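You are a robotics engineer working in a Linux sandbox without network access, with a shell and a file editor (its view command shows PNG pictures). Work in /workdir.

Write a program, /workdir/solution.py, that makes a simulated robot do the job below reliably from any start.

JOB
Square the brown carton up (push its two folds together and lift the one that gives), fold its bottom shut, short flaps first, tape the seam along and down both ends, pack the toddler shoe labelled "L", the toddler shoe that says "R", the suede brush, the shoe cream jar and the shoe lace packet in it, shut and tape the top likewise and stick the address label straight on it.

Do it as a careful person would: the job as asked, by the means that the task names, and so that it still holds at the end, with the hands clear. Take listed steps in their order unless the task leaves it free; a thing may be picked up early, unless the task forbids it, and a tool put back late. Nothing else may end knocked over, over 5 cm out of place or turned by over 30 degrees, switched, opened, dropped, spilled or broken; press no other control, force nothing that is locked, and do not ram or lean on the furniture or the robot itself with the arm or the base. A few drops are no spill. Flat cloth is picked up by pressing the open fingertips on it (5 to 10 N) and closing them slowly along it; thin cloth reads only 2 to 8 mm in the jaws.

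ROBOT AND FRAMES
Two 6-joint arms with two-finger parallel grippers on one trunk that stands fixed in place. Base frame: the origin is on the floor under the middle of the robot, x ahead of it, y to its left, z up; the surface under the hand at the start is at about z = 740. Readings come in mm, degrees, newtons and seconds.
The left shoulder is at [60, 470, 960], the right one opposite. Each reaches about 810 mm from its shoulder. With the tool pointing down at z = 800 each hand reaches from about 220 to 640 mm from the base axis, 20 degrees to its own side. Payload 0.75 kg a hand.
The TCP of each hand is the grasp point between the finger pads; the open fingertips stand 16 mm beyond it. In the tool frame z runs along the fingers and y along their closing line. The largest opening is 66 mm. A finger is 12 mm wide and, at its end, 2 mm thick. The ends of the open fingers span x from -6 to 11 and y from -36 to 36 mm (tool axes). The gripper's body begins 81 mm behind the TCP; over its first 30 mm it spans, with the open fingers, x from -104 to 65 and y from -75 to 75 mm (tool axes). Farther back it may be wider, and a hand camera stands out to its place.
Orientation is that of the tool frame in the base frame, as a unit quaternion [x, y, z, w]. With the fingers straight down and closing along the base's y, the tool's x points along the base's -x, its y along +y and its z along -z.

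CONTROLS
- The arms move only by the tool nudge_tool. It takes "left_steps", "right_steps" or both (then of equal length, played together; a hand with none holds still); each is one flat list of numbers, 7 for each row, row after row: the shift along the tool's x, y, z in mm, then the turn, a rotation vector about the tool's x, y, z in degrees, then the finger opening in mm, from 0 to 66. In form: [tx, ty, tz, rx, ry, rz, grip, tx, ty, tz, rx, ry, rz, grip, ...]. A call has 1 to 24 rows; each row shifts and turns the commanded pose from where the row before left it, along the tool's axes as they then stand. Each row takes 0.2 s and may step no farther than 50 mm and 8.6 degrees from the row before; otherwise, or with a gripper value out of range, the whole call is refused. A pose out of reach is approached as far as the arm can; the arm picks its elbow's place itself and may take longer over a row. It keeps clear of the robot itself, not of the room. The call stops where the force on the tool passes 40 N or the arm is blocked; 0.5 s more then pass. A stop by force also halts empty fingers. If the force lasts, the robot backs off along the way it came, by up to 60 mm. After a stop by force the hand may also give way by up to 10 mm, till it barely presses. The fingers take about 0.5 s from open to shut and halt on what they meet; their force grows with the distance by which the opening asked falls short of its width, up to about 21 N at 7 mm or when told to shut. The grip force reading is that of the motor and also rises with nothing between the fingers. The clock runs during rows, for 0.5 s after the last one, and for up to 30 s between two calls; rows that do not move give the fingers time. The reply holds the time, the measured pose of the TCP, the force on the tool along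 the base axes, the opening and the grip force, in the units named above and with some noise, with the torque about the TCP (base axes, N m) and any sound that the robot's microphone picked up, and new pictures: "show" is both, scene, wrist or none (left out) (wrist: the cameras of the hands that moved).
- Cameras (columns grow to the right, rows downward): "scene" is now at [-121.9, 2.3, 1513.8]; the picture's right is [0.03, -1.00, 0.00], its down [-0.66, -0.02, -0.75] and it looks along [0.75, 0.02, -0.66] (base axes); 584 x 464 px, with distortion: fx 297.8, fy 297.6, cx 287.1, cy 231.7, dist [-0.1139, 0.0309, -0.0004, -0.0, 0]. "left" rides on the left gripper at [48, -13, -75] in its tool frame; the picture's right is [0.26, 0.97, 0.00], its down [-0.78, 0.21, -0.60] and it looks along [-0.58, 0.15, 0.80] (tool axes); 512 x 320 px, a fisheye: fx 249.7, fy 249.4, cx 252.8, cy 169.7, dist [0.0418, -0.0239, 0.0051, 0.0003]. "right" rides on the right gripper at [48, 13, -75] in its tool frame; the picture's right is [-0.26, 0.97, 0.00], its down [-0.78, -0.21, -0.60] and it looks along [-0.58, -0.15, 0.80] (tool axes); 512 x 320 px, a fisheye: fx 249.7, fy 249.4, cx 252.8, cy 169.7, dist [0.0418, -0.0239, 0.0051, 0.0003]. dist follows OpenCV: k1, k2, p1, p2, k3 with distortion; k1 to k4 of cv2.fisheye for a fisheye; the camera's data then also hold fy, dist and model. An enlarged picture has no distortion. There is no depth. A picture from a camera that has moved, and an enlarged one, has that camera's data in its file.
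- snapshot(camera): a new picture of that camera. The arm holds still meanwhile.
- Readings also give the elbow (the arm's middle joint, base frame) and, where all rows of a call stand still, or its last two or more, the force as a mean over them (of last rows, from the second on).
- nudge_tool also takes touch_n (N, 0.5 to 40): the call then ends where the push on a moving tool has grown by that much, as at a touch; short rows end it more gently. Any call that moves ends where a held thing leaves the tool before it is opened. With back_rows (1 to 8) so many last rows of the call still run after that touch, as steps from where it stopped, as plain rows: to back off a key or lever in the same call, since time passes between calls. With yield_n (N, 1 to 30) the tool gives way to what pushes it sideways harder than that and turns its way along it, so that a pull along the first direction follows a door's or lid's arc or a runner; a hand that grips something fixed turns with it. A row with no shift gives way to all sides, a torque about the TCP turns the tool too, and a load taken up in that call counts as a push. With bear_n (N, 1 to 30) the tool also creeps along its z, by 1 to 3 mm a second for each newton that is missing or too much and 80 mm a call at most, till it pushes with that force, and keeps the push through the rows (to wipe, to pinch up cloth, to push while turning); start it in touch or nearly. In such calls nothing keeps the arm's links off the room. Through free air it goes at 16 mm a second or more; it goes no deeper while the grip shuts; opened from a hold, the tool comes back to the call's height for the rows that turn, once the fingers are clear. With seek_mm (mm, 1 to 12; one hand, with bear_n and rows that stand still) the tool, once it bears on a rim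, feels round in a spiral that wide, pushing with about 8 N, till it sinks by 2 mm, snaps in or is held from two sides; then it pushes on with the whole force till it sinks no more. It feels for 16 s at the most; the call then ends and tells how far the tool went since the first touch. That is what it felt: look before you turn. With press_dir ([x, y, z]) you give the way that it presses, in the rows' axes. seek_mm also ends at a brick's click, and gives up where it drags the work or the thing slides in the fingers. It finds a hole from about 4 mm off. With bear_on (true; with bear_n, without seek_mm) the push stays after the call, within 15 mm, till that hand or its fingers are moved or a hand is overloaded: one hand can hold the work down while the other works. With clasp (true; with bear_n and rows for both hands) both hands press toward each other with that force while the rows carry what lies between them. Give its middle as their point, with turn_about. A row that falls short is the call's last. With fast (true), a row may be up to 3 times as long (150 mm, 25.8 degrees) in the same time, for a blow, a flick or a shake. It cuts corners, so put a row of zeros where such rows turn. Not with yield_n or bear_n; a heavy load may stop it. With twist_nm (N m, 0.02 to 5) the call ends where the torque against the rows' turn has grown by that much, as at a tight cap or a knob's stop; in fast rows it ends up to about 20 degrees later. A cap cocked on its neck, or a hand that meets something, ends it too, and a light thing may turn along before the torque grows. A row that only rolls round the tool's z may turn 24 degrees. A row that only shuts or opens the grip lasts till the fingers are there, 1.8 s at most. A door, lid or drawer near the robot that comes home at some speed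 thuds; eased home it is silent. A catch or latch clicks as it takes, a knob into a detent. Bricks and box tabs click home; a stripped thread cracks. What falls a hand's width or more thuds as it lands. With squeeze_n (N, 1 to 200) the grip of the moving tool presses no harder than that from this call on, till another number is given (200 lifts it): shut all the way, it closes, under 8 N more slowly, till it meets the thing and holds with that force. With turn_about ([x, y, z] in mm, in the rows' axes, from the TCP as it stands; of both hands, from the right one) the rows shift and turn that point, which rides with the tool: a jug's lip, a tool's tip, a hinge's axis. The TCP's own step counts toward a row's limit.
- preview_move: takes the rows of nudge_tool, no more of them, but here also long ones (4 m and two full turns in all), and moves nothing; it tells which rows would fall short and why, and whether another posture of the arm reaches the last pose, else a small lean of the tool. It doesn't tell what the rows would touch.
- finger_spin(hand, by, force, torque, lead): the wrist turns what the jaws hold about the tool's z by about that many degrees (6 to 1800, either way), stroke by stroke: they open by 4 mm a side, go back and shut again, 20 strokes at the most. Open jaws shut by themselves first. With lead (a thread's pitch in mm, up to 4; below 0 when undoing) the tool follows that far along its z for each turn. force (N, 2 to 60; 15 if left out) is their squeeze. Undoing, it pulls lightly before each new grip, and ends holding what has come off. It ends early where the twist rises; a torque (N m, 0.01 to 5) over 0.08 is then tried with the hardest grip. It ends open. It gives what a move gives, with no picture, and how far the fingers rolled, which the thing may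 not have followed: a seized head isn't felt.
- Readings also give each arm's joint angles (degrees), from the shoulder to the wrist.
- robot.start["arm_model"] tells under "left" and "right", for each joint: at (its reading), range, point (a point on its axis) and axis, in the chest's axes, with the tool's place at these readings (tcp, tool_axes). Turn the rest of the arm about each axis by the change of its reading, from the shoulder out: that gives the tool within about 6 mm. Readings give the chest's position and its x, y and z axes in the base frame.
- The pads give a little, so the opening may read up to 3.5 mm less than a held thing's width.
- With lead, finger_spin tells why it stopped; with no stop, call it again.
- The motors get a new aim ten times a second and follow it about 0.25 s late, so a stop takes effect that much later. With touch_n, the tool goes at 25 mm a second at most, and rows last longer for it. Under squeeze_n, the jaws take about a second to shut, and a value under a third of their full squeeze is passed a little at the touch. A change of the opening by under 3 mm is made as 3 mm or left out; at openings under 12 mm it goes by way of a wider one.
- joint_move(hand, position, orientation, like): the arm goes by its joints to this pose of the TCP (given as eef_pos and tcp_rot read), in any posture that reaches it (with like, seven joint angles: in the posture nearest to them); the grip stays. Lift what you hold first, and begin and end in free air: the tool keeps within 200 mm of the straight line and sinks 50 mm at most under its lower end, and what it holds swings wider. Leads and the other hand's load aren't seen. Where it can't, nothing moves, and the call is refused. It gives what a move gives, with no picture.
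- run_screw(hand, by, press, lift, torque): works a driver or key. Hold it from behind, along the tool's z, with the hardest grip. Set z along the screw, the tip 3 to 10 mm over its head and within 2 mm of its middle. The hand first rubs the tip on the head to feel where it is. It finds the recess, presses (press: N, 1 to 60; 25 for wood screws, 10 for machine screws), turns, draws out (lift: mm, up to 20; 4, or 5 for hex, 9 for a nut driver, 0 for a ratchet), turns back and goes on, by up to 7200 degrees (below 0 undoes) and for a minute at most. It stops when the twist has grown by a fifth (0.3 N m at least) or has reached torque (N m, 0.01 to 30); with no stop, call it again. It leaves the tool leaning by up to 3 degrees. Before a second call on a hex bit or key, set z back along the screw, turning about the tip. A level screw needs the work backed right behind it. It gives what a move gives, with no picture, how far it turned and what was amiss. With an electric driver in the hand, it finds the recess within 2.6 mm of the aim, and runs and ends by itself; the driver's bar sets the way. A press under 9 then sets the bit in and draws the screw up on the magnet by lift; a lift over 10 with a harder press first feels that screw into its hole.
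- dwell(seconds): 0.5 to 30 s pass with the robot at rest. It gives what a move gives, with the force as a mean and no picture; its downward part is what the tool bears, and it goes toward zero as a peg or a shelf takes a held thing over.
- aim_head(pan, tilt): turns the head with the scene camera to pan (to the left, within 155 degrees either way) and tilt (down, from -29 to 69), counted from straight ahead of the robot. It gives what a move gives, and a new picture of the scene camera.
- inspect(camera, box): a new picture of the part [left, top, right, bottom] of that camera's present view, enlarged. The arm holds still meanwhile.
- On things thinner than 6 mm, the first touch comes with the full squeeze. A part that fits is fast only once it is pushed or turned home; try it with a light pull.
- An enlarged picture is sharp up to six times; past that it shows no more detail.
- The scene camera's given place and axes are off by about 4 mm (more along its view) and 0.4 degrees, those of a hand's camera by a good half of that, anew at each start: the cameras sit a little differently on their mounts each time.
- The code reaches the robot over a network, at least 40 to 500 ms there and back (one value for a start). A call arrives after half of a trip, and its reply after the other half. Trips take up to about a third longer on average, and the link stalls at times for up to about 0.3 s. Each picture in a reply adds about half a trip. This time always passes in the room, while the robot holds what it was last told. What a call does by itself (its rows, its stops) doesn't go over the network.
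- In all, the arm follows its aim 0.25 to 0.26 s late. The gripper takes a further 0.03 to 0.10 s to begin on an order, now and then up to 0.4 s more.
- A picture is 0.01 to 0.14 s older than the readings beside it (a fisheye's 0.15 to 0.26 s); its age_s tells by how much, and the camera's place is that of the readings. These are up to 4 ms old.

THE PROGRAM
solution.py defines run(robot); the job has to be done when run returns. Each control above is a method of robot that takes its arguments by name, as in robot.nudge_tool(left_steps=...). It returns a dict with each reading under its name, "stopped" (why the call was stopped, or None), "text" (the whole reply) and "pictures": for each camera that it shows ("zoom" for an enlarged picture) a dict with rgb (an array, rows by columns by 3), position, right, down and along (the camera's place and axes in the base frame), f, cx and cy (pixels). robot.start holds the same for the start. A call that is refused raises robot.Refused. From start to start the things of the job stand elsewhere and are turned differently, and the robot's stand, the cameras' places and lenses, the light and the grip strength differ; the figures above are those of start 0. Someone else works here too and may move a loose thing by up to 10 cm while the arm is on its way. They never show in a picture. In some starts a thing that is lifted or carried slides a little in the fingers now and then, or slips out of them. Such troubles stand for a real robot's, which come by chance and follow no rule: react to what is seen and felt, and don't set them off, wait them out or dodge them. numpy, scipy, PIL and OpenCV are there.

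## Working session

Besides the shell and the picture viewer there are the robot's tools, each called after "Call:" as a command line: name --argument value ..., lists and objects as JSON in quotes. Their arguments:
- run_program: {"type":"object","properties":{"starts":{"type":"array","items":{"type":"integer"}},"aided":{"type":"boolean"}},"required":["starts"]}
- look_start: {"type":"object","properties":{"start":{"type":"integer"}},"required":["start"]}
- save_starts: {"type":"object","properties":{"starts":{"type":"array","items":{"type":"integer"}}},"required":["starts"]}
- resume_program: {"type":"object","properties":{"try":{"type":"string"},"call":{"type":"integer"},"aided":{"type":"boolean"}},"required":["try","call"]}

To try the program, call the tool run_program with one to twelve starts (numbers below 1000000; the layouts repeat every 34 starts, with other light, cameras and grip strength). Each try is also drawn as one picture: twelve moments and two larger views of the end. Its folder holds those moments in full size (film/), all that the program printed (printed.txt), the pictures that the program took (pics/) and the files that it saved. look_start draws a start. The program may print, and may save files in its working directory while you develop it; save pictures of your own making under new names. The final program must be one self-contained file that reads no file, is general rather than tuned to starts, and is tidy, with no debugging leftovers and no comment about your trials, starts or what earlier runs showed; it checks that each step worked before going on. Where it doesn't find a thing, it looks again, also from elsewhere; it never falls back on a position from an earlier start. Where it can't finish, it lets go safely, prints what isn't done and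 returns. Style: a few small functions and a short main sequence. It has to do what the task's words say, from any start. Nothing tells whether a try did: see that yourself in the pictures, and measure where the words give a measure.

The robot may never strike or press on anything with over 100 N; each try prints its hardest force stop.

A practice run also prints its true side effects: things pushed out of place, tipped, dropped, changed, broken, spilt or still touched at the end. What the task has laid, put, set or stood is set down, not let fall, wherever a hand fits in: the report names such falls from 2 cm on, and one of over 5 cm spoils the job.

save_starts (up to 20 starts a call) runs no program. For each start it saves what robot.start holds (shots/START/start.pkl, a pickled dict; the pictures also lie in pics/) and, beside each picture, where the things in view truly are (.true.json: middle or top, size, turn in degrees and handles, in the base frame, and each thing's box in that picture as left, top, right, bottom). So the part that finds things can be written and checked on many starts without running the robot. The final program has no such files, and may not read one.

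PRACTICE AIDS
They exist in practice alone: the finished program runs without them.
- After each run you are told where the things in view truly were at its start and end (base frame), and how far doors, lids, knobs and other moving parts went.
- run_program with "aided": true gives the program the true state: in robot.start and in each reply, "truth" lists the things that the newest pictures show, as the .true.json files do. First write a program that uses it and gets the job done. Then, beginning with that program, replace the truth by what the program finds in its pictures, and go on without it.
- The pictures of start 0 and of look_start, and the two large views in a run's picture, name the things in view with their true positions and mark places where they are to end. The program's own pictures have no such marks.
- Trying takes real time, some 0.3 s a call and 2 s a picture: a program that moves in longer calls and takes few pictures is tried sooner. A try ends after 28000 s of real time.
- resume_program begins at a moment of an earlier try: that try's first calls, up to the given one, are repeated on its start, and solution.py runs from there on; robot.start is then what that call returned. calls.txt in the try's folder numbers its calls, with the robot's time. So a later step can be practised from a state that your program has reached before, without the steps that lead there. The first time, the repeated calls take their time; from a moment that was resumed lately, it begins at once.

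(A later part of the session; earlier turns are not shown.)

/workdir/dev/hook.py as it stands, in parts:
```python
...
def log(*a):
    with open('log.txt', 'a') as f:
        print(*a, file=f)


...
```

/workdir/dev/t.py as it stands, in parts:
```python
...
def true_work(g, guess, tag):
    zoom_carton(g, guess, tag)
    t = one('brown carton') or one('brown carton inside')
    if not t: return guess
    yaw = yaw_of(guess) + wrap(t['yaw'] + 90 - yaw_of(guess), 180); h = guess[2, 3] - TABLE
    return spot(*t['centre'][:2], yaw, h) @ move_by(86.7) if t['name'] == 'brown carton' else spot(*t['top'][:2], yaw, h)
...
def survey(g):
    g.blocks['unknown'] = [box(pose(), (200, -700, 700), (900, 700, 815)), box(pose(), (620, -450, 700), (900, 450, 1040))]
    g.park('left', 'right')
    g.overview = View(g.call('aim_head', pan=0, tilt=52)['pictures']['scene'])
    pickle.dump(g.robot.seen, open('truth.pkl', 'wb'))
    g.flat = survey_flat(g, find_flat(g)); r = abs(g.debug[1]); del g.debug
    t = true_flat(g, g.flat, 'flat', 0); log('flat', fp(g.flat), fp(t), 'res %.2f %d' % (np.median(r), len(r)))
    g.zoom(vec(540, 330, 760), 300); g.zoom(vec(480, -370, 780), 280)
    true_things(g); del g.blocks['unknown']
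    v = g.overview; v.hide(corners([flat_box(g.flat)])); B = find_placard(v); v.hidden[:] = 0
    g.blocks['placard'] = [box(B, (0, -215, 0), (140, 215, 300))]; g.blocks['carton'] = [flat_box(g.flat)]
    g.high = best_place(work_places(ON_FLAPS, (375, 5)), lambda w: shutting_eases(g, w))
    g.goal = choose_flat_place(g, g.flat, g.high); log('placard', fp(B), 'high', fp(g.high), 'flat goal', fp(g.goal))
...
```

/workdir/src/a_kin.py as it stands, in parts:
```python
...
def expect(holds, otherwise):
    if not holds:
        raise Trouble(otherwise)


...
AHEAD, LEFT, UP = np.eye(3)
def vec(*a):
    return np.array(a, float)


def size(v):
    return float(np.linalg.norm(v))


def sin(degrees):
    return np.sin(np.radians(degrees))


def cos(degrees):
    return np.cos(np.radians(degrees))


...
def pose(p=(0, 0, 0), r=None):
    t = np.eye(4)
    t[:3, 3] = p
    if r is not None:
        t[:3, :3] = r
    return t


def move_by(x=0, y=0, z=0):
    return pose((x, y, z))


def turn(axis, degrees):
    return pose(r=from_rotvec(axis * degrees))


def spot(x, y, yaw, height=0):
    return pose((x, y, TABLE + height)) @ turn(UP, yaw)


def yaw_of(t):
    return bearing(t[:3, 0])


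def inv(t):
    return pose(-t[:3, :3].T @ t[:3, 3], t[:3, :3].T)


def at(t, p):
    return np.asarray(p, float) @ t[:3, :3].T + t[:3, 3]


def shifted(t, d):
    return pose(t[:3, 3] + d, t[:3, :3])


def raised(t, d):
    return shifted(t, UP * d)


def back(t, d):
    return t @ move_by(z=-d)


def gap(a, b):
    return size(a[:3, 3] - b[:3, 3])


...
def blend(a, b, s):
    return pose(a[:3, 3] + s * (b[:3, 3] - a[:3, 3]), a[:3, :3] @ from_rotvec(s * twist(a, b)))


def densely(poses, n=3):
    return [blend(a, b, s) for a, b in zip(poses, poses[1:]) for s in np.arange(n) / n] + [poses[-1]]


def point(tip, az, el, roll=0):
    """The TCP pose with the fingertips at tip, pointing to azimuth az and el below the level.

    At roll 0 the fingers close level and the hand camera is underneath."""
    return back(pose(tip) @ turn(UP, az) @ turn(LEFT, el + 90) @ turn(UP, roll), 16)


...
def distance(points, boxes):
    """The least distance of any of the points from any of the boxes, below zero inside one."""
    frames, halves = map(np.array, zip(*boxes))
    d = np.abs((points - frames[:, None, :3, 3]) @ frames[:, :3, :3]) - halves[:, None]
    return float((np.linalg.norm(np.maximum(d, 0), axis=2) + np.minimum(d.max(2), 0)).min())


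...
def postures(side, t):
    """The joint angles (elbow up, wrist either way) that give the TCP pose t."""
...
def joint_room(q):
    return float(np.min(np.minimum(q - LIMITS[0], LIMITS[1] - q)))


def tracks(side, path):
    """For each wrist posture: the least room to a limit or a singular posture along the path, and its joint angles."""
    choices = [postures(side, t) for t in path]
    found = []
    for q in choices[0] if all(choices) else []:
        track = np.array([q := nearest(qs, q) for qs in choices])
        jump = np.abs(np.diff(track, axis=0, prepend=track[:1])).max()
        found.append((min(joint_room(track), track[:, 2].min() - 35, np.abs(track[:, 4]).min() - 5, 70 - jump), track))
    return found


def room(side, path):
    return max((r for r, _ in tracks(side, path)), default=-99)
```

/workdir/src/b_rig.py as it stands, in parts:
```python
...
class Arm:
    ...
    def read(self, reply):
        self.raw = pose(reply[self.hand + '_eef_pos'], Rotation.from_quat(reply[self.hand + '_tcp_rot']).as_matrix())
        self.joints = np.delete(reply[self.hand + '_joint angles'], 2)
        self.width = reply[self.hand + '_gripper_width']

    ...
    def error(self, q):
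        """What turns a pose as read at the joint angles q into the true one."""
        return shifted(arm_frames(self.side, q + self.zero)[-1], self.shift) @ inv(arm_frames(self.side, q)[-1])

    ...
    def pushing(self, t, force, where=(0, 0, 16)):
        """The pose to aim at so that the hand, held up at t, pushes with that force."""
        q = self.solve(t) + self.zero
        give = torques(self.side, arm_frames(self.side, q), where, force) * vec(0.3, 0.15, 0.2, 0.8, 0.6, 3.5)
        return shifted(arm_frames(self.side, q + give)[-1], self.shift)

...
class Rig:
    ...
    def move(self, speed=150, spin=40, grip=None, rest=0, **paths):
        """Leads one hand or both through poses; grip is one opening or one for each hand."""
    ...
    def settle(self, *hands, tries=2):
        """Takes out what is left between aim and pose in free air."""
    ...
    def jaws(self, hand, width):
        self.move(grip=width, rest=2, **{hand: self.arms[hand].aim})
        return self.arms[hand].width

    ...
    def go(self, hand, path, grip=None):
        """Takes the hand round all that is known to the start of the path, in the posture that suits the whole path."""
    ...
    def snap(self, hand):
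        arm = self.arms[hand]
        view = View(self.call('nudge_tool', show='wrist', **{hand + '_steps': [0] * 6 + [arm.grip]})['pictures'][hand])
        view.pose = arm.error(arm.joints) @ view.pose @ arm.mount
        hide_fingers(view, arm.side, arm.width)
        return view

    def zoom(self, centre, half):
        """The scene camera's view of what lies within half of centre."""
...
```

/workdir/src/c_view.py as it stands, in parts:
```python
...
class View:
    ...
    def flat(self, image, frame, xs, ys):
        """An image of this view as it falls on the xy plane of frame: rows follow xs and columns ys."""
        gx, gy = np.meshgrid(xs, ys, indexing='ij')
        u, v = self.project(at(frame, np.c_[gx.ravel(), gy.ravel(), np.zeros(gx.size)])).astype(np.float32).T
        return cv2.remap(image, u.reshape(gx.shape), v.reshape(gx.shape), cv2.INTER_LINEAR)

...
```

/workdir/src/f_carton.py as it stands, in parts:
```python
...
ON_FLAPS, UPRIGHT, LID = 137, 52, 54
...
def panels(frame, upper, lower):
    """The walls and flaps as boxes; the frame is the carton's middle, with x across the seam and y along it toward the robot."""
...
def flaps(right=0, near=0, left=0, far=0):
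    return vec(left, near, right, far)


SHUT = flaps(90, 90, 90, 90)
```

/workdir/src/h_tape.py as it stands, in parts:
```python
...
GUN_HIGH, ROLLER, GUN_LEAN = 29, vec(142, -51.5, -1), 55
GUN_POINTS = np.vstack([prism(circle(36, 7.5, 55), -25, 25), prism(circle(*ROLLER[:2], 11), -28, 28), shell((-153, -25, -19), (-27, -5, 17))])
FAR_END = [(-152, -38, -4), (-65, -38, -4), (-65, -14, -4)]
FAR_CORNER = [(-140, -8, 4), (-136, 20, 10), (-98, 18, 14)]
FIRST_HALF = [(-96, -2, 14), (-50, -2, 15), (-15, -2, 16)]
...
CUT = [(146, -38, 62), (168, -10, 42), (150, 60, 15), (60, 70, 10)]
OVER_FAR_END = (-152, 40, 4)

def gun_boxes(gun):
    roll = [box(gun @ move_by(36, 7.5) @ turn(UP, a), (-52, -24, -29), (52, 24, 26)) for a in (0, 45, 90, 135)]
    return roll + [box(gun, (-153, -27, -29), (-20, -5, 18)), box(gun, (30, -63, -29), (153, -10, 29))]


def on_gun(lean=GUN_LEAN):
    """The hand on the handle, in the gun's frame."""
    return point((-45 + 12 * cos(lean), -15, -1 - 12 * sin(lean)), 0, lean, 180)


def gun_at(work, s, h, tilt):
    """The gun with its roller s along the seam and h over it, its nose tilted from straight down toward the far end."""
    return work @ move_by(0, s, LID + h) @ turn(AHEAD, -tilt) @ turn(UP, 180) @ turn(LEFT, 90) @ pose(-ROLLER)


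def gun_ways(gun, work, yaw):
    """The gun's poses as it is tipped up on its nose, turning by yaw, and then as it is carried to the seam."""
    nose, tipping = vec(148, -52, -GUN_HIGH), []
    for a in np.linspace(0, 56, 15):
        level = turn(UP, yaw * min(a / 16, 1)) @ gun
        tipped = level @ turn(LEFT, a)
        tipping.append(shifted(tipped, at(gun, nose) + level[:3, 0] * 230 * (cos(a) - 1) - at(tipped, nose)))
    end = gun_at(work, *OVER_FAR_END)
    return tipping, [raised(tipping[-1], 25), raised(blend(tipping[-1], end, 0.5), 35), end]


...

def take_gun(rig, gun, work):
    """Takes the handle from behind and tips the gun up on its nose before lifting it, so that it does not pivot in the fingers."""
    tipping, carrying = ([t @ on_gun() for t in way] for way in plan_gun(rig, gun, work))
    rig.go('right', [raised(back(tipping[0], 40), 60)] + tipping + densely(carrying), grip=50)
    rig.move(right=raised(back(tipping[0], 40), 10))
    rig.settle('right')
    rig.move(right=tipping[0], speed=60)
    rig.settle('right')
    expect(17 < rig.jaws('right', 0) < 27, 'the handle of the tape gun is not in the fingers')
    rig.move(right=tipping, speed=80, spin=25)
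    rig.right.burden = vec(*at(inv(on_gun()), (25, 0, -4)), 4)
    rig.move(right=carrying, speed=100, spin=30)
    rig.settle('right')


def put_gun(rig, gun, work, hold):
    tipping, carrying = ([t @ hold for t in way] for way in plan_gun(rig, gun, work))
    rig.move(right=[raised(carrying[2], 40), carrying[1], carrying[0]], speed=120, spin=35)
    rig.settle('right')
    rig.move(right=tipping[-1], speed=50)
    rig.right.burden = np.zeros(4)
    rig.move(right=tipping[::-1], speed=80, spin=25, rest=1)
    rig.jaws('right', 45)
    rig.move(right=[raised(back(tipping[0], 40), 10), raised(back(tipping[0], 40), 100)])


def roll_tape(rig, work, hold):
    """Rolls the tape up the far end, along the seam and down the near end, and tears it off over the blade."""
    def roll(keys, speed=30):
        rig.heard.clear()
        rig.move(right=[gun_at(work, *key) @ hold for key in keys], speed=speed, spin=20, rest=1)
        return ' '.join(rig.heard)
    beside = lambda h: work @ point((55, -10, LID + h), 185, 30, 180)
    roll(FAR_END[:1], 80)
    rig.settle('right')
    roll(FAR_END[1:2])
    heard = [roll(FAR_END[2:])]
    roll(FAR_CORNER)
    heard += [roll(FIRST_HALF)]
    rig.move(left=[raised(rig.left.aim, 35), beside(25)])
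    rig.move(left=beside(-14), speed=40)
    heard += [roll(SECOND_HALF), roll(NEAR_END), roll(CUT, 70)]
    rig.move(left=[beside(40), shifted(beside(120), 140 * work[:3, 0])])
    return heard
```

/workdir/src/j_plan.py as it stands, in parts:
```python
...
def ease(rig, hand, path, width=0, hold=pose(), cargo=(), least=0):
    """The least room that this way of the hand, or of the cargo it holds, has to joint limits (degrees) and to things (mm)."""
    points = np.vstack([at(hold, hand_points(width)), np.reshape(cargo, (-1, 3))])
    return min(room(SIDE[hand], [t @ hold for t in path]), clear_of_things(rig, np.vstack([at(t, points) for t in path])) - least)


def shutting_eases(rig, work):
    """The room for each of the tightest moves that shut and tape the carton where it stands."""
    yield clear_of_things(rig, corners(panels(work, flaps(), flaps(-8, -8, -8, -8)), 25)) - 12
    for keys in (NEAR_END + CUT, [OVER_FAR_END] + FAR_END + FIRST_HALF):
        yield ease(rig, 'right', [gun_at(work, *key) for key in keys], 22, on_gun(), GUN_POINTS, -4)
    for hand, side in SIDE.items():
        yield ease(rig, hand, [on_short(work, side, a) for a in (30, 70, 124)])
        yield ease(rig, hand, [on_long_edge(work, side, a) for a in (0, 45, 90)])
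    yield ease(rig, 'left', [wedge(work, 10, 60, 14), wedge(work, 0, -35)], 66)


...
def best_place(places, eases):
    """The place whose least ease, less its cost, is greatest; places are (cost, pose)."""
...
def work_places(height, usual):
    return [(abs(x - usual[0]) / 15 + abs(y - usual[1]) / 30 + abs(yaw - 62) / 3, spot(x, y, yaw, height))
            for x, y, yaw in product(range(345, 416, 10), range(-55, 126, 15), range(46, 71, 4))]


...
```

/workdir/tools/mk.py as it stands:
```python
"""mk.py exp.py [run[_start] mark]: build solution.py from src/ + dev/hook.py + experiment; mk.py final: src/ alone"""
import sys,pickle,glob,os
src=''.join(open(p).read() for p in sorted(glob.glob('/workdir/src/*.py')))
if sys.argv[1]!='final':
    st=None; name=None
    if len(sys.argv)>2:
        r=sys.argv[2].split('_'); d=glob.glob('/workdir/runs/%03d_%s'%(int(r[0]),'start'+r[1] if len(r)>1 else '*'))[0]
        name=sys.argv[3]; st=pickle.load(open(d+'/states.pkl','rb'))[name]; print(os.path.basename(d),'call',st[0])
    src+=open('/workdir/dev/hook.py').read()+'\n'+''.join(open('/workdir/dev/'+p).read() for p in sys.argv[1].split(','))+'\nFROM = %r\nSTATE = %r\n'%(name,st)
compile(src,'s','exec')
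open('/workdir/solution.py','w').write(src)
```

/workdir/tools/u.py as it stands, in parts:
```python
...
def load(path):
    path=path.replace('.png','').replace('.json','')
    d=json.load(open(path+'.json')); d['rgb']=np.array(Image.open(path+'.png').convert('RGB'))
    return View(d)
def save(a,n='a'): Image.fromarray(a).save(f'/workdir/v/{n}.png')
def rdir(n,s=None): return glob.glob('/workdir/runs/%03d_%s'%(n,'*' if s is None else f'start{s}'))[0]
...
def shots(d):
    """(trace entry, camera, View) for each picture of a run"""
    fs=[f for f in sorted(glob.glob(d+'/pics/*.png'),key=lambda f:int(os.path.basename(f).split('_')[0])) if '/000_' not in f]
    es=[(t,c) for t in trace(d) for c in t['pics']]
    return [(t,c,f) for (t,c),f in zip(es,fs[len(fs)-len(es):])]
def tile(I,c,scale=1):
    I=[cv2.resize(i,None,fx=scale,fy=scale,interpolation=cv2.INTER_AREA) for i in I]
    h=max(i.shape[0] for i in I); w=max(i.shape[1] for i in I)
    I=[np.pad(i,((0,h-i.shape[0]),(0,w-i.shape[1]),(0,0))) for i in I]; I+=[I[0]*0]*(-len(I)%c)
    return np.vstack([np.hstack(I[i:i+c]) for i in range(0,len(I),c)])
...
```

View /workdir/v/a.png

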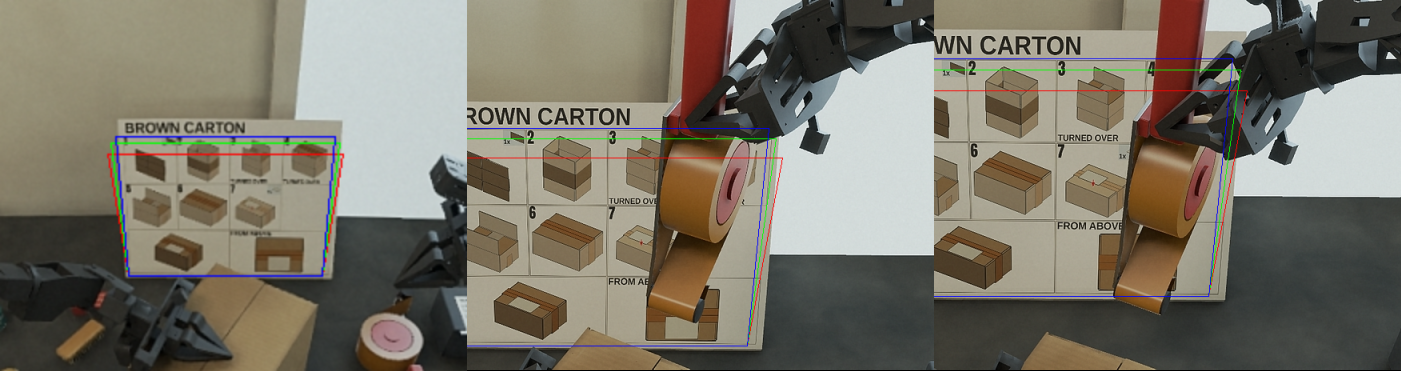

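```bash
cd /workdir && sed -i "s/g.blocks\['placard'\] = \[box(B, (0, -215, 0), (140, 215, 300))\]/g.blocks['placard'] = [box(B @ turn(LEFT, 26), (0, -225, -60), (150, 225, 320))]/" dev/t.py && cat > dev/x6.py <<'E'
def stepwise(g, W, keys, step=11):
    for key in keys:
        last = getattr(g, 'key', key); n = 1 + int(size(vec(*key)[:2] - last[:2]) / step)
        for i in range(n):
            k = vec(*last) + (vec(*key) - last) * (i + 1) / n
            g.heard.clear(); g.move(right=gun_at(W, *k) @ g.hold, speed=30, spin=20)
            a = g.right; G_ = inv(W) @ a.tcp @ inv(g.hold); r = at(G_, ROLLER) - (0, 0, LID)
            log('  ', k.round(), 'at', r, 't6 %.2f' % (a.raw[:3, 2] @ g.robot.last['right_wrist_torque']), 'dq1 %.1f' % (a.joints - a.q)[0], 'q', a.q[[2, 4]].round(), 'w', a.width, ' '.join(g.heard).replace('None', ''))
        g.key = key
def st_x(g):
    W = g.high
    stepwise(g, W, [(-150, -10, -22)]); g.settle('right'); stepwise(g, W, [(-122, -10, -22)], 99)
    stepwise(g, W, [(-72, -8, -22), (-72, -30, -22), (-72, 10, -22)]); stepwise(g, W, [(-135, -5, -12), (-132, 22, 4), (-100, 18, 11)], 99)
    stepwise(g, W, [(-98, -6, 11), (-15, -6, 12)], 45); g.zoom(W[:3, 3], 170)
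    beside = lambda h: W @ point((55, -10, LID + h), 185, 30, 180)
    g.move(left=[raised(g.left.aim, 35), beside(25)]); g.move(left=beside(-14), speed=40)
    stepwise(g, W, [(108, -6, 13)], 45); stepwise(g, W, [(126, 2, 30), (146, 8, 50), (142, 0, 78)], 99)
    stepwise(g, W, [(102, 0, 80), (100, -20, 80)], 8); stepwise(g, W, CUT, 99); true_work(g, W, 'taped')
    g.move(left=[beside(40), shifted(beside(120), 140 * W[:3, 0])])
    put_gun(g, g.gun, W, g.hold); true_work(g, W, 'taped')
    t = W @ point((-60, -185, 60), 20, 55); g.go('right', [t]); g.snap('right')
def dev_main(g):
    st_x(g)
E
python3 tools/mk.py t.py,x6.py 74_12 gun
```

```text
074_start12 call 153
```

Call:
resume_program --try "074_start12" --call 153 --aided true

```text
start 12: the program ran to its end; ended at 404 s after 56 calls; force stops 0; side effects: none; picture: runs/075_start12/film.png
truly, at the start (base frame, mm): brown carton middle [441.0, 100.0, 742.0], turned -90.0 degrees; toddler shoe middle [371.0, 385.0, 762.0], turned 0.0 degrees; brown carton inside top [396.0, 100.0, 828.0], turned -90.0 degrees; toddler shoe middle [669.0, 396.0, 762.0], turned -71.0 degrees; suede brush middle [504.0, 267.0, 754.0], turned -34.0 degrees; shoe cream jar middle [558.0, 453.0, 759.0], turned -73.0 degrees; shoe lace packet middle [606.0, 263.0, 751.0], turned -88.0 degrees; address label middle [511.0, -450.0, 815.0], turned -90.0 degrees; brown carton back bottom flap middle [347.0, -70.0, 752.0], turned to 0.0 degrees (shut 90.0, open 0.0); brown carton back wall middle [441.0, -70.0, 752.0], turned to 178.0 degrees (shut 90.0, open 0.0); brown carton front bottom flap middle [347.0, 100.0, 742.0], turned to 0.0 degrees (shut 90.0, open 0.0); brown carton back top flap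 middle [535.0, -70.0, 752.0], turned to 0.0 degrees (shut 90.0, open 0.0); brown carton left bottom flap middle [351.0, 135.0, 749.0], turned to 0.0 degrees (shut 90.0, open 0.0); brown carton left wall middle [441.0, 135.0, 749.0], turned to 2.0 degrees (shut 90.0, open 0.0); red tape gun middle [455.0, -298.0, 769.0], turned 5.0 degrees; brown carton front top flap middle [535.0, 100.0, 742.0], turned to 0.0 degrees (shut 90.0, open 0.0)
truly, at the end (base frame, mm): brown carton middle [327.0, -74.0, 876.0], turned -28.0 degrees; toddler shoe middle [371.0, 385.0, 762.0], turned 0.0 degrees; brown carton inside top [368.0, 2.0, 921.0], turned -28.0 degrees; toddler shoe middle [669.0, 396.0, 762.0], turned -71.0 degrees; suede brush middle [504.0, 267.0, 754.0], turned -34.0 degrees; shoe cream jar middle [558.0, 453.0, 759.0], turned -73.0 degrees; shoe lace packet middle [606.0, 263.0, 751.0], turned -88.0 degrees; address label middle [511.0, -450.0, 815.0], turned -90.0 degrees; brown carton right wall middle [478.0, -58.0, 876.0], turned to 87.7 degrees (shut 90.0, open 0.0); brown carton right bottom flap middle [441.0, -36.0, 923.0], turned to 90.0 degrees (shut 90.0, open 0.0); brown carton right top flap middle [478.0, -58.0, 787.0], turned to -0.0 degrees (shut 90.0, open 0.0); brown carton front bottom flap middle [348.0, -36.0, 927.0], turned to 90.1 degrees (shut 90.0, open 0.0); brown carton back bottom flap middle [395.0, 37.0, 927.0], turned to 90.3 degrees (shut 90.0, open 0.0); brown carton back wall middle [415.0, 75.0, 876.0], turned to 92.3 degrees (shut 90.0, open 0.0); red tape gun middle [457.0, -299.0, 769.0], turned 4.0 degrees; brown carton front top flap middle [327.0, -74.0, 783.0], turned to 1.1 degrees (shut 90.0, open 0.0)
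truly, parts that move: brown carton back bottom flap turns from 90 (shut) to 0 (open) degrees: 0 at the start, 0 to 90.3 on the way, 90.3 at the end; brown carton back wall turns from 90 (shut) to 0 (open) degrees: 178 at the start, 92.3 to 178 on the way, 92.3 at the end; brown carton front bottom flap turns from 90 (shut) to 0 (open) degrees: 0 at the start, 0 to 90.3 on the way, 90.1 at the end; brown carton back top flap turns from 90 (shut) to 0 (open) degrees: 0 at the start, 0 to 0 on the way, 0 at the end; brown carton left bottom flap turns from 90 (shut) to 0 (open) degrees: 0 at the start, 0 to 90 on the way, 90 at the end; brown carton left wall turns from 90 (shut) to 0 (open) degrees: 2 at the start, 2 to 87.7 on the way, 87.7 at the end; brown carton front top flap turns from 90 (shut) to 0 (open) degrees: 0 at the start, 0 to 1.1 on the way, 1.1 at the end; brown carton right bottom flap turns from 90 (shut) to 0 (open) degrees: 90 at the start, 90 to 90 on the way, 90 at the end
```

```bash
cd /workdir && cat runs/075_start12/log.txt | sed -e 's/\[ */[/g' -e 's/  */ /g' -e 's/\. / /g' | cut -c1-190
```

```text
 [-150 -10 -22.] at [-1 -151.8 -10.4] t6 -0.07 dq1 -0.2 q [45 68.] w 21.8 
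 [-122 -10 -22.] at [-3.5 -133.3 -13.6] t6 -0.33 dq1 -0.7 q [54 64.] w 21.8 
 [-112 -10 -22.] at [-3.7 -127.4 -13.1] t6 -0.43 dq1 -1.0 q [57 62.] w 22.4 
 [-102 -9 -22.] at [-3.1 -118.6 -12.8] t6 -0.49 dq1 -1.0 q [60 61.] w 23.4 rip
 [-92 -9 -22.] at [-4.5 -111.7 -14.8] t6 -0.63 dq1 -1.1 q [62 60.] w 24.2 rip
 [-82 -8 -22.] at [-3.4 -103.4 -14.4] t6 -0.67 dq1 -1.1 q [64 58.] w 25.2 
 [-72 -8 -22.] at [-4.8 -95.1 -14.7] t6 -0.81 dq1 -1.2 q [66 57.] w 26.3 
 [-72 -15 -22.] at [-3.4 -94.5 -19.2] t6 -0.75 dq1 -1.1 q [68 56.] w 26.5 
 [-72 -23 -22.] at [-5 -94.1 -24.2] t6 -0.85 dq1 -1.0 q [69 55.] w 26.5 
 [-72 -30 -22.] at [-3.7 -93.4 -27.1] t6 -0.83 dq1 -1.0 q [70 55.] w 26.5 
 [-72 -20 -22.] at [-1.4 -92.3 -18 ] t6 -0.73 dq1 -0.8 q [69 56.] w 26.5 
 [-72 -10 -22.] at [-2.8 -90.8 -10.2] t6 -0.69 dq1 -0.8 q [67 57.] w 26.8 
 [-72 0 -22.] at [-1.8 -91.3 0.1] t6 -0.72 dq1 -0.8 q [65 58.] w 26.8 
 [-72 10 -22.] at [-1.6 -91.3 10.1] t6 -0.67 dq1 -0.8 q [63 59.] w 26.8 
 [-135 -5 -12.] at [1.5 -135 -4.6] t6 0.11 dq1 -0.1 q [58 58.] w 21.8 
 [-132 22 4.] at [1.4 -131.1 22.4] t6 0.12 dq1 -0.2 q [66 49.] w 21.8 
 [-100 18 11.] at [1 -101.9 18.5] t6 0.14 dq1 -0.1 q [75 41.] w 21.8 
 [-98 -6 11.] at [3 -100.6 9.5] t6 0.01 dq1 0.0 q [80 36.] w 21.8 rip
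 [-56 -6 12.] at [3.4 -60.6 9.6] t6 -0.01 dq1 -0.3 q [84 34.] w 21.8 rip
 [-15 -6 12.] at [4.3 -17.1 9.9] t6 0.13 dq1 -0.1 q [85 33.] w 21.8 rip
 [26 -6 12.] at [3.2 20.9 10.1] t6 0.03 dq1 -0.4 q [86 34.] w 21.8 rip
 [67 -6 13.] at [5.4 64.1 10.4] t6 0.05 dq1 -0.4 q [85 36.] w 21.8 rip, rip
 [108 -6 13.] at [8.4 102.5 10.3] t6 -0.05 dq1 -0.7 q [84 39.] w 21.8 rip
 [126 2 30.] at [0.8 129.2 3.1] t6 0.26 dq1 0.1 q [76 53.] w 21.8 rip
 [146 8 50.] at [0.3 147.6 6.8] t6 0.31 dq1 -0.1 q [66 67.] w 21.8 
 [142 0 78.] at [-1.7 141 -0.6] t6 0.30 dq1 -0.0 q [59 79.] w 21.8 
 [135 0 78.] at [-2.9 133.4 2.7] t6 0.26 dq1 0.0 q [61 78.] w 21.8 
 [129 0 79.] at [-1.7 129.2 0 ] t6 0.26 dq1 0.1 q [63 78.] w 21.8 
 [122 0 79.] at [-1.2 127 3.6] t6 0.18 dq1 0.5 q [65 77.] w 21.8 
 [115 0 79.] at [-0.8 115.6 8.9] t6 -0.02 dq1 0.2 q [67 77.] w 21.8 
 [109 0 80.] at [-2.7 108.5 8.3] t6 -0.08 dq1 0.2 q [69 77.] w 21.8 
 [102 0 80.] at [-2 100.4 8.7] t6 -0.01 dq1 0.1 q [70 76.] w 21.8 
 [101 -7 80.] at [-0.5 100.1 7.7] t6 -0.16 dq1 0.1 q [71 76.] w 21.8 
 [101 -13 80.] at [1.2 99.8 1.4] t6 -0.46 dq1 0.2 q [71 76.] w 22.1 rip
 [100 -20 80.] at [0.7 98.1 -1.6] t6 -0.52 dq1 0.1 q [71 76.] w 22.1 
 [146 -38 62.] at [0.7 145.3 -25.7] t6 0.21 dq1 0.0 q [67 71.] w 22.4 rip
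 [168 -10 42.] at [1 168 -6.4] t6 0.19 dq1 0.0 q [67 64.] w 22.4 
 [150 60 15.] at [1.7 149.9 64.6] t6 0.07 dq1 0.1 q [66 55.] w 22.4 
 [60 70 10.] at [-0.3 60.3 72.7] t6 0.05 dq1 0.2 q [69 49.] w 22.1 
 T taped Fb=90 Kb=90 Kw=92 Lb=90 Lw=88 Rb=90 Rw=88 [327, -74, 876] y-28 t90 inside[368, 2, 921] y-28 tNone
 T taped Ft=1 Kb=90 Kw=92 Lb=90 Rb=90 Rw=88 [327, -74, 876] y-28 t90 inside[368, 2, 921] y-28 tNone
== end call 209 t 404.2 real 179 cpu 0
```

```bash
cd /workdir && cat > /tmp/a.py <<'E'
exec(open('/workdir/tools/u.py').read())
S=shots(rdir(75,12)); W=spot(327,-74,62,137)@move_by(86.7)
a=load(S[-2][2]); b=load(S[-1][2]); rig=S[-2][0]['rig']; a.pose=a.pose@rig[0]
class A: pass
arm=object.__new__(Arm); arm.side=-1; arm.zero,arm.shift,arm.mount=rig[1]['right'][:3]
b.pose=arm.error(np.delete(S[-1][0]['r']['right_joint angles'],2))@b.pose@arm.mount
def wall(v,s):
    F=W@move_by(0,s*123.5,0)@turn(AHEAD,90)
    im=v.flat(v.rgb,F,np.arange(60,-60,-.4),np.arange(70,-70,-.4)).transpose(1,0,2).copy()
    for z in range(50,-51,-10): cv2.line(im,(0,int((70-z)/.4)),(30 if z%50==0 else 14,int((70-z)/.4)),(0,255,0))
    return np.clip(255*(im/255.)**.7,0,255).astype(np.uint8)
save(tile([a.rgb[60:410,100:450],wall(a,1),b.rgb[:,80:430],wall(b,-1)],4))
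E
python3 /tmp/a.py
```

```text
(no output)
```

View /workdir/v/a.png

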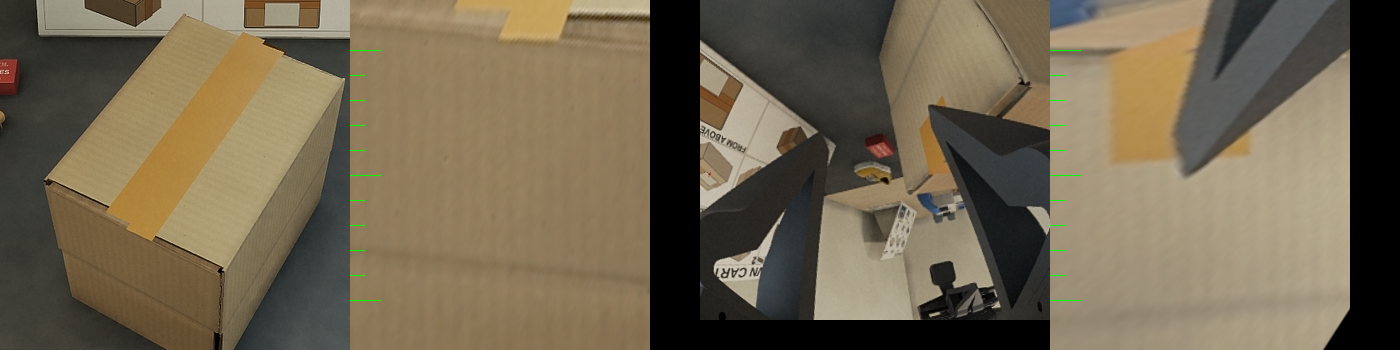

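```bash
cd /workdir && python3 - <<'E'
p='src/a_kin.py'; s=open(p).read()
old=s[s.index("    choices = [postures(side, t) for t in path]"):s.index("def room(side, path)")]
new='''    choices = [postures(side, t) for t in path]
    found = []
    for track in np.unwrap(choices, axis=0, period=360).transpose(1, 0, 2) if all(choices) else []:
        jump = np.abs(np.diff(track, axis=0, prepend=track[:1])).max()
        found.append((min(joint_room(track), track[:, 2].min() - 35, np.abs(track[:, 4]).min() - 5, 90 - jump), track))
    return found


'''
s=s.replace(old,new); open(p,'w').write(s)
E
cat > /tmp/a.py <<'E'
exec(open('/workdir/tools/u.py').read())
W=spot(375,5,62,137)
KEYS=[(-150,-13,-22),(-76,-13,-22),(-132,22,4),(-15,0,12),(108,0,13),(146,8,50),(96,-20,76)]
for y in (-160,-230,-300,-350,-400,-450):
    o=[]
    for x in (410,460,520,590):
      for yaw0 in (-8,5,18):
        G=spot(x,y,yaw0,29); best=[]
        for yaw in range(-50,51,10):
            tp,ca=gun_ways(G,W,yaw); h=on_gun()
            path=[back(tp[0]@h,50)]+[t@h for t in tp+densely(ca+[gun_at(W,*k) for k in KEYS])]
            best.append((max(r for r,_ in tracks(-1,path)) if tracks(-1,path) else -99,yaw))
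        r,yaw=max(best,key=lambda b:min(b[0],10)-abs(b[1])/20); o.append('%d@%d'%(r,yaw))
      o.append('|')
    print(y,' '.join(o))
E
python3 /tmp/a.py
```

```text
-160 10@0 10@0 10@0 | 10@0 10@0 9@0 | 5@20 -10@10 -99@0 | -99@0 -99@0 -99@0 |
-230 10@0 10@0 10@-20 | 10@0 10@0 6@-20 | 10@0 5@0 -2@0 | -99@0 -99@0 -99@0 |
-300 10@0 10@-10 8@-30 | 10@0 10@-20 4@-30 | 10@0 7@-10 -24@-30 | -9@20 -99@0 -99@0 |
-350 10@0 10@-20 -1@50 | 10@0 8@-30 5@50 | 10@0 3@-10 1@50 | -3@10 -99@0 -99@0 |
-400 10@-10 4@-20 10@50 | 10@-10 3@-20 9@50 | 9@-20 1@-20 6@50 | -2@0 -58@0 -99@0 |
-450 10@-20 -94@0 10@50 | 9@-30 -94@0 10@50 | 4@-20 -94@0 10@50 | 0@0 -94@0 -99@0 |
```

```bash
cd /workdir && python3 - <<'E'
p='src/h_tape.py'; s=open(p).read()
old=s[s.index("FAR_END = "):s.index("def gun_boxes")]
new='''OVER_FAR_END = (-150, 40, -8)
FAR_END = [(-150, -13, -22), (-88, -13, -22)]
FAR_CORNER = [(-138, -5, -12), (-132, 22, 4), (-100, 18, 11)]
NEAR_END = [(126, 4, 30), (148, 8, 50), (145, -14, 76), (108, -14, 76)]
CUT = [(140, -32, 66), (138, -34, 32), (165, -10, 25), (150, 60, 15), (60, 70, 10)]


'''
s=s.replace(old,new)
s=s.replace("return point((-45 + 12 * cos(lean), -15, -1 - 12 * sin(lean)), 0, lean, 180)","return point((-47 + 16 * cos(lean), -15, -1 - 16 * sin(lean)), 0, lean, 180)")
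old=s[s.index("def gun_ways"):s.index("def take_gun")]
new='''def gun_ways(gun, work, yaw, pull):
    """The gun's poses as it is tipped up on its nose, turned by yaw and drawn nearer by pull, and then as it is carried to the seam."""
    nose, tipping = vec(148, -52, -GUN_HIGH), []
    for a in (0, 1, 2, 3, 4, *range(8, 57, 6)):
        level = turn(UP, yaw * min(a / 4, 1)) @ gun
        tipped = level @ turn(LEFT, a)
        tipping.append(shifted(tipped, at(gun, nose) - level[:3, 0] * (pull * min(a / 26, 1) + 230 * (1 - cos(a))) - at(tipped, nose)))
    end = gun_at(work, *OVER_FAR_END)
    return tipping, [raised(tipping[-1], 25), raised(blend(tipping[-1], end, 0.5), 25), end]


def plan_gun(rig, gun, work):
    def eases(ways):
        way = ways[0] + densely(ways[1] + [gun_at(work, *NEAR_END[-1])], 4)
        yield room(-1, [back(way[0] @ on_gun(), 50)] + [t @ on_gun() for t in way]) + 3
        yield ease(rig, 'right', ways[0][::2] + densely(ways[1]), 22, on_gun(), GUN_POINTS)
        yield distance(np.vstack([at(t, GUN_POINTS) for t in ways[0][::2] + densely(ways[1])]), rig.blocks['carton'])
    return best_place([(abs(yaw) / 12 + pull / 40, gun_ways(gun, work, yaw, pull))
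                       for yaw, pull in product(range(-40, 31, 10), range(0, 161, 40))], eases)


'''
s=s.replace(old,new)
s=s.replace("rig.go('right', [raised(back(tipping[0], 40), 60)] + tipping + densely(carrying), grip=50)\n    rig.move(right=raised(back(tipping[0], 40), 10))",
"rig.go('right', [back(tipping[0], 90)] + tipping + densely(carrying + [gun_at(work, *NEAR_END[-1]) @ on_gun()], 4), grip=50)\n    rig.move(right=back(tipping[0], 48))")
s=s.replace("rig.move(right=[raised(back(tipping[0], 40), 10), raised(back(tipping[0], 40), 100)])","rig.move(right=back(tipping[0], 100))")
old=s[s.index("def roll_tape"):]
new='''def roll_tape(rig, work, hold):
    """Rolls the tape up the far end, along the seam and down the near end, and tears it off over the blade."""
    arm, heard = rig.right, []

    def roll(keys, speed=40, force=0):
        rig.heard.clear()
        way = [arm.pushing(gun_at(work, *key) @ hold, -force * UP, at(inv(hold), ROLLER)) for key in keys]
        rig.move(right=way, speed=speed, spin=25, rest=1)
        heard.append(' '.join(rig.heard).replace('None', '') + '/%.1f' % arm.width)

    def roll_wall(s, h, tilt, onward):
        """The roller presses hard enough once the handle begins to prise the fingers apart."""
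        width = arm.width
        for s in s - np.sign(s) * np.arange(0, 40, 8):
            roll([(s, h, tilt)])
            if arm.width > width + 3.3:
                break
        roll([(s, h + onward, tilt)], 30)

    beside = lambda h: work @ point((55, -10, LID + h), 185, 30, 180)
    roll(FAR_END[:1], 80)
    rig.settle('right')
    roll_wall(*FAR_END[1], 22)
    roll(FAR_CORNER, 60)
    roll([(s, 11, 12) for s in (-98, -70, -45, -15)], force=13)
    rig.move(left=[raised(rig.left.aim, 35), beside(25)])
    rig.move(left=beside(-14), speed=40)
    roll([(s, 11, 12) for s in (15, 45, 75, 112)], force=13)
    roll(NEAR_END[:-1], 60)
    roll_wall(*NEAR_END[-1], -7)
    roll(CUT[:2], 50)
    roll(CUT[2:], 90)
    rig.move(left=[beside(40), shifted(beside(120), 140 * work[:3, 0])])
    return heard
'''
s=s.replace(old,new); open(p,'w').write(s)
p='src/j_plan.py'; s=open(p).read()
s=s.replace("for keys in (NEAR_END + CUT, [OVER_FAR_END] + FAR_END + FIRST_HALF):","for keys in (NEAR_END + CUT, [OVER_FAR_END] + FAR_END + FAR_CORNER + [(0, 0, 12)]):")
open(p,'w').write(s)
E
cat > /tmp/a.py <<'E'
exec(open('/workdir/tools/u.py').read())
class R: blocks={}
g=R()
for h in (137,52):
  t=time.time(); W=best_place(work_places(h,(375,5)),lambda w:shutting_eases(g,w)); print(W[:3,3],yaw_of(W),np.array(list(shutting_eases(g,W))),time.time()-t)
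  g.blocks={'carton':panels(W,SHUT,flaps())}
  for y in (-200,-260,-300,-350,-400,-450):
    o=[]
    for x in (410,460,520,590):
      for yaw0 in (-8,5,18):
        G=spot(x,y,yaw0,29); tp,ca=plan_gun(g,G,W); hd=on_gun()
        path=[back(tp[0]@hd,90)]+[t@hd for t in tp+densely(ca+[gun_at(W,*NEAR_END[-1])],4)]
        o.append('%d,%d@%d'%(room(-1,path),distance(np.vstack([at(t, GUN_POINTS) for t in tp+densely(ca)]), g.blocks['carton']),round(yaw_of(tp[4])-yaw0)))
      o.append('|')
    print(y,' '.join(o))
  g.blocks={}
E
time python3 /tmp/a.py
```

```text
[375. -10. 877.] 62.0 [17.2 24.8 11.9 31.1 39.1 28.2 38.6 14.6] 0.40267014503479004
-200 12,-1@0 12,-1@0 8,-1@0 | 12,15@10 5,13@10 5,0@0 | 12,20@10 6,7@0 3,5@0 | 12,19@10 10,7@0 3,23@0 |
-260 12,13@0 11,14@0 7,4@-10 | 12,20@0 12,20@-10 3,20@-10 | 12,23@0 9,23@-10 0,23@-10 | 12,21@0 8,24@0 -1,28@-10 |
-300 12,16@0 7,17@0 3,16@-10 | 12,23@0 12,23@-10 0,23@-10 | 12,26@0 7,26@-10 -54,32@-10 | 12,24@0 4,32@0 -94,36@0 |
-350 11,20@0 10,20@-10 -94,22@0 | 12,27@-10 6,26@-20 -94,30@0 | 12,29@-10 3,36@-10 -94,38@0 | 10,34@0 0,36@0 -94,40@-10 |
-400 12,23@-10 2,23@-10 -94,26@0 | 12,31@-10 0,31@-10 -94,34@0 | 10,39@-10 -2,39@-10 -94,40@0 | 6,40@0 -58,40@-10 -94,40@0 |
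-450 7,27@-10 -94,29@0 -94,30@0 | 5,35@-20 -94,36@0 -94,37@0 | 4,40@-10 -94,40@0 -94,40@0 | 1,40@0 -94,40@0 -94,40@0 |
[375.   5. 792.] 62.0 [18.1 13.5 11.9 29.9 29.  23.1 29.3 22.2] 0.24900007247924805
-200 -8,10@0 -8,4@0 -8,-1@0 | -8,9@0 -8,8@0 -8,9@0 | -8,30@0 -8,31@0 -8,28@0 | -8,28@0 -8,30@0 -8,33@0 |
-260 -8,21@0 -8,22@0 -8,20@-10 | -8,27@0 -8,28@0 -8,26@-10 | -8,34@0 -8,35@0 -8,36@0 | -8,38@0 -8,35@0 -8,37@0 |
-300 -8,23@0 -8,24@0 -8,23@-10 | -8,29@0 -8,30@0 -8,29@-10 | -8,37@0 -8,38@0 -54,37@-10 | -8,40@0 -8,40@0 -96,40@0 |
-350 -8,27@0 -8,26@-10 -96,28@0 | -8,33@0 -8,32@-10 -96,35@0 | -8,40@0 -8,40@0 -96,40@0 | -8,40@0 -8,40@0 -96,40@0 |
-400 -8,30@0 -8,29@-10 -96,32@0 | -8,36@0 -8,36@-10 -96,38@0 | -8,40@0 -8,40@-10 -96,40@0 | -8,40@0 -58,40@-10 -96,40@0 |
-450 -8,33@-10 -96,34@0 -96,35@0 | -8,40@-10 -96,40@0 -96,40@0 | -8,40@0 -96,40@0 -96,40@0 | -8,40@0 -96,40@0 -96,40@0 |
real	0m29.012s
user	0m27.666s
sys	0m0.419s
```

```bash
cd /workdir && cat > /tmp/a.py <<'E'
exec(open('/workdir/tools/u.py').read())
W=spot(375,-10,62,137); G=spot(460,-350,18,29); hd=on_gun()
for yaw in (-20,-40):
    tp,ca=gun_ways(G,W,yaw,0)
    path=[back(tp[0]@hd,50)]+[t@hd for t in tp+densely(ca,3)]
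    tr=tracks(-1,path); print(yaw,[r for r,_ in tr]); print(np.c_[tr[0][1][:,2:],tr[1][1][:,3:]].round().astype(int).T)
E
python3 /tmp/a.py
```

```text
-20 [-230.64818023672916, -164.68743417530357]
[[ 147  141  140  137  134  130  127  123  118  112  106  100   94   88   83   80   69   60   55   53   52   48]
 [ 162  169  192  222  252  276  305  334  347  354  358  361  364  366  368  368  380  392  401  406  406  398]
 [  11   17   14   13   14   17   17   24   34   44   54   64   73   82   90   94  101  102   97   87   74   63]
 [  13    6   -7  -28  -50  -67  -97 -127 -141 -149 -153 -156 -158 -159 -160 -159 -141 -121 -100  -81  -61  -38]
 [ -18  -11   12   42   72   96  125  154  167  174  178  181  184  186  188  188  200  212  221  226  226  218]
 [ -11  -17  -14  -13  -14  -17  -17  -24  -34  -44  -54  -64  -73  -82  -90  -94 -101 -102  -97  -87  -74  -63]
 [-167 -174 -187 -208 -230 -247 -277 -307 -321 -329 -333 -336 -338 -339 -340 -339 -321 -301 -280 -261 -241 -218]]
-40 [-228.35529056389896, -142.13259846686407]
[[ 147  141  138  131  122  110  108  105  101   97   92   87   82   77   72   69   61   55   51   50   50   48]
 [ 162  169  216  263  292  308  318  332  343  351  357  362  367  371  375  375  384  393  400  403  403  398]
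 [  11   17   15   18   26   36   37   41   46   53   61   68   76   83   91   94   98   97   92   83   73   63]
 [  13    6  -22  -53  -68  -74  -86 -101 -112 -121 -127 -131 -134 -136 -137 -136 -121 -104  -88  -73  -57  -38]
 [ -18  -11   36   83  112  128  138  152  163  171  177  182  187  191  195  195  204  213  220  223  223  218]
 [ -11  -17  -15  -18  -26  -36  -37  -41  -46  -53  -61  -68  -76  -83  -91  -94  -98  -97  -92  -83  -73  -63]
 [-167 -174 -202 -233 -248 -254 -266 -281 -292 -301 -307 -311 -314 -316 -317 -316 -301 -284 -268 -253 -237 -218]]
```

```bash
cd /workdir && python3 - <<'E'
p='src/h_tape.py'; s=open(p).read()
old=s[s.index("def gun_ways"):s.index("def roll_tape")]
new='''def on_nose(gun, tip=0, yaw=0, pull=0):
    """The gun turned by yaw about its nose, drawn back by pull and tipped up on it."""
    nose = vec(148, -52, -GUN_HIGH)
    return gun @ pose(nose) @ turn(UP, yaw) @ move_by(-pull) @ turn(LEFT, tip) @ pose(-nose)


def tipping(gun):
    return [on_nose(gun, a, 0, 230 * (1 - cos(a))) for a in range(0, 57, 4)]


def carrying(gun, work):
    start, end = tipping(gun)[-1], gun_at(work, *OVER_FAR_END)
    return [raised(start, 25), raised(blend(start, end, 0.5), 25), end]


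def gun_round(gun, work):
    """All that the gun goes through, from the table to the near end of the seam."""
    keys = FAR_END[:1] + [(0, 0, 12), NEAR_END[-1]]
    return tipping(gun) + densely(carrying(gun, work) + [gun_at(work, *key) for key in keys])


def shifting(gun, goal):
    return [gun] + [on_nose(t, 3) for t in densely([gun, goal], 5)] + [goal]


def ready_place(rig, gun, work):
    """Where the gun had best lie to be picked up: where it is, unless the wrist cannot follow it from there."""
    def eases(place):
        yield room(-1, [t @ on_gun() for t in gun_round(place, work)]) + 4
        way = shifting(gun, place) + tipping(place)[::2]
        yield ease(rig, 'right', way[-1:], 22, on_gun(), GUN_POINTS)
        yield distance(np.vstack([at(t, GUN_POINTS) for t in way + densely(carrying(place, work))]), sum(rig.blocks.values(), []))
    return best_place([(0, gun)] + [(7 + abs(yaw) / 8 + pull / 40, on_nose(gun, 0, yaw, pull))
                                    for yaw, pull in product(range(-32, 17, 8), range(0, 161, 40))], eases)


def grasp_gun(rig, way):
    """Takes the handle from behind, in a posture that suits the gun's way."""
    way = [t @ on_gun() for t in way]
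    rig.go('right', [back(way[0], 90)] + way, grip=50)
    rig.move(right=back(way[0], 52))
    rig.settle('right')
    rig.move(right=way[0], speed=60)
    rig.settle('right')
    expect(17 < rig.jaws('right', 0) < 27, 'the handle of the tape gun is not in the fingers')


def let_gun_go(rig):
    rig.jaws('right', 45)
    rig.move(right=back(rig.right.aim, 100))


def shift_gun(rig, gun, goal):
    grasp_gun(rig, shifting(gun, goal))
    rig.move(right=[t @ on_gun() for t in shifting(gun, goal)], speed=70, spin=20, rest=1)
    let_gun_go(rig)


def take_gun(rig, gun, work):
    """Tips the gun up on its nose before lifting it, so that it does not pivot in the fingers."""
    grasp_gun(rig, gun_round(gun, work))
    rig.move(right=[t @ on_gun() for t in tipping(gun)], speed=80, spin=25)
    rig.right.burden = vec(*at(inv(on_gun()), (25, 0, -4)), 4)
    rig.move(right=[t @ on_gun() for t in carrying(gun, work)], speed=100, spin=30)
    rig.settle('right')


def put_gun(rig, gun, work, hold):
    above, halfway, end = (t @ hold for t in carrying(gun, work))
    rig.move(right=[raised(end, 20), halfway, above], speed=120, spin=35)
    rig.settle('right')
    rig.move(right=tipping(gun)[-1] @ hold, speed=50)
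    rig.right.burden = np.zeros(4)
    rig.move(right=[t @ hold for t in tipping(gun)[::-1]], speed=80, spin=25, rest=1)
    let_gun_go(rig)


'''
s=s.replace(old,new); open(p,'w').write(s)
E
cat > /tmp/a.py <<'E'
exec(open('/workdir/tools/u.py').read())
class R: blocks={}
g=R()
for W in (spot(375,-10,62,137),spot(375,5,62,52)):
  g.blocks={'carton':panels(W,SHUT,flaps())}
  for y in (-200,-260,-300,-350,-400,-450):
    o=[]
    for x in (410,480,590):
      for yaw0 in (-8,5,18):
        G=spot(x,y,yaw0,29); P=ready_place(g,G,W); hd=on_gun()
        o.append('%d,%d%s'%(room(-1,[t@hd for t in gun_round(P,W)]),distance(np.vstack([at(t, GUN_POINTS) for t in tipping(P)+densely(carrying(P,W))]), g.blocks['carton']),'' if P is G else '@%d/%d/%d'%(round(yaw_of(P)-yaw0),gap(P,G),room(-1,[t@hd for t in shifting(G,P)]))))
      o.append('|')
    print(y,' '.join(o))
E
time python3 /tmp/a.py
```

```text
-200 11,-1 11,-1 8,-1 | 11,10 6,4 0,3 | 11,13@8/130/17 10,7@0/120/13 2,23@0/120/1 |
-260 11,13 11,14 2,15 | 11,23 9,24 7,23@-8/21/1 | 11,21@0/119/19 11,21@-8/116/8 10,19@-16/119/-1 |
-300 11,16 7,17 11,15@-16/43/8 | 11,26 6,27 11,25@-16/43/0 | 11,30@0/80/15 11,24@-8/116/4 11,24@-16/119/-107 |
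-350 11,20 11,19@-16/43/12 11,17@-24/65/-55 | 11,30 11,29@-16/43/4 11,28@-24/65/-75 | 11,34@0/80/10 11,26@-16/119/0 11,25@-24/129/-94 |
-400 6,24 11,23@-16/43/4 11,21@-24/65/-44 | 6,34 11,33@-16/43/3 11,31@-32/86/-75 | 11,37@-8/77/6 11,36@-16/83/-60 11,29@-24/129/-111 |
-450 11,27@-16/43/13 11,26@-24/65/-47 11,25@-32/86/-47 | 11,37@-16/43/6 11,37@-24/65/-69 11,35@-32/86/-69 | 10,40@-8/77/2 11,40@-24/96/-86 10,38@-32/114/-91 |
-200 11,10 11,4 8,-1 | 11,25 11,16 5,15 | 11,30@8/90/16 11,21@0/120/13 11,12@-8/116/4 |
-260 11,21 11,22 11,20@-16/43/8 | 11,29 9,30 11,28@-16/43/1 | 11,32@0/80/19 11,27@-8/116/8 11,27@-16/119/-1 |
-300 11,23 7,24 11,22@-16/43/8 | 11,32 6,33 11,31@-16/43/0 | 11,35@0/80/15 11,35@-8/77/4 10,35@-16/83/-97 |
-350 11,27 11,26@-16/43/12 11,24@-24/65/-55 | 11,36 11,35@-16/43/4 11,33@-24/65/-75 | 11,40@0/40/10 11,38@-16/83/0 11,37@-24/96/-88 |
-400 6,30 11,29@-16/43/4 11,28@-24/65/-44 | 6,39 11,38@-16/43/3 11,36@-32/86/-75 | 11,40@-8/40/6 11,40@-16/83/-60 10,40@-24/96/-103 |
-450 11,33@-16/43/13 11,32@-24/65/-47 11,31@-32/86/-47 | 11,40@-16/43/6 11,40@-24/65/-69 11,40@-32/86/-69 | 11,40@-16/53/2 11,40@-24/96/-86 11,40@-32/114/-91 |
real	0m11.584s
user	0m11.047s
sys	0m0.496s
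```

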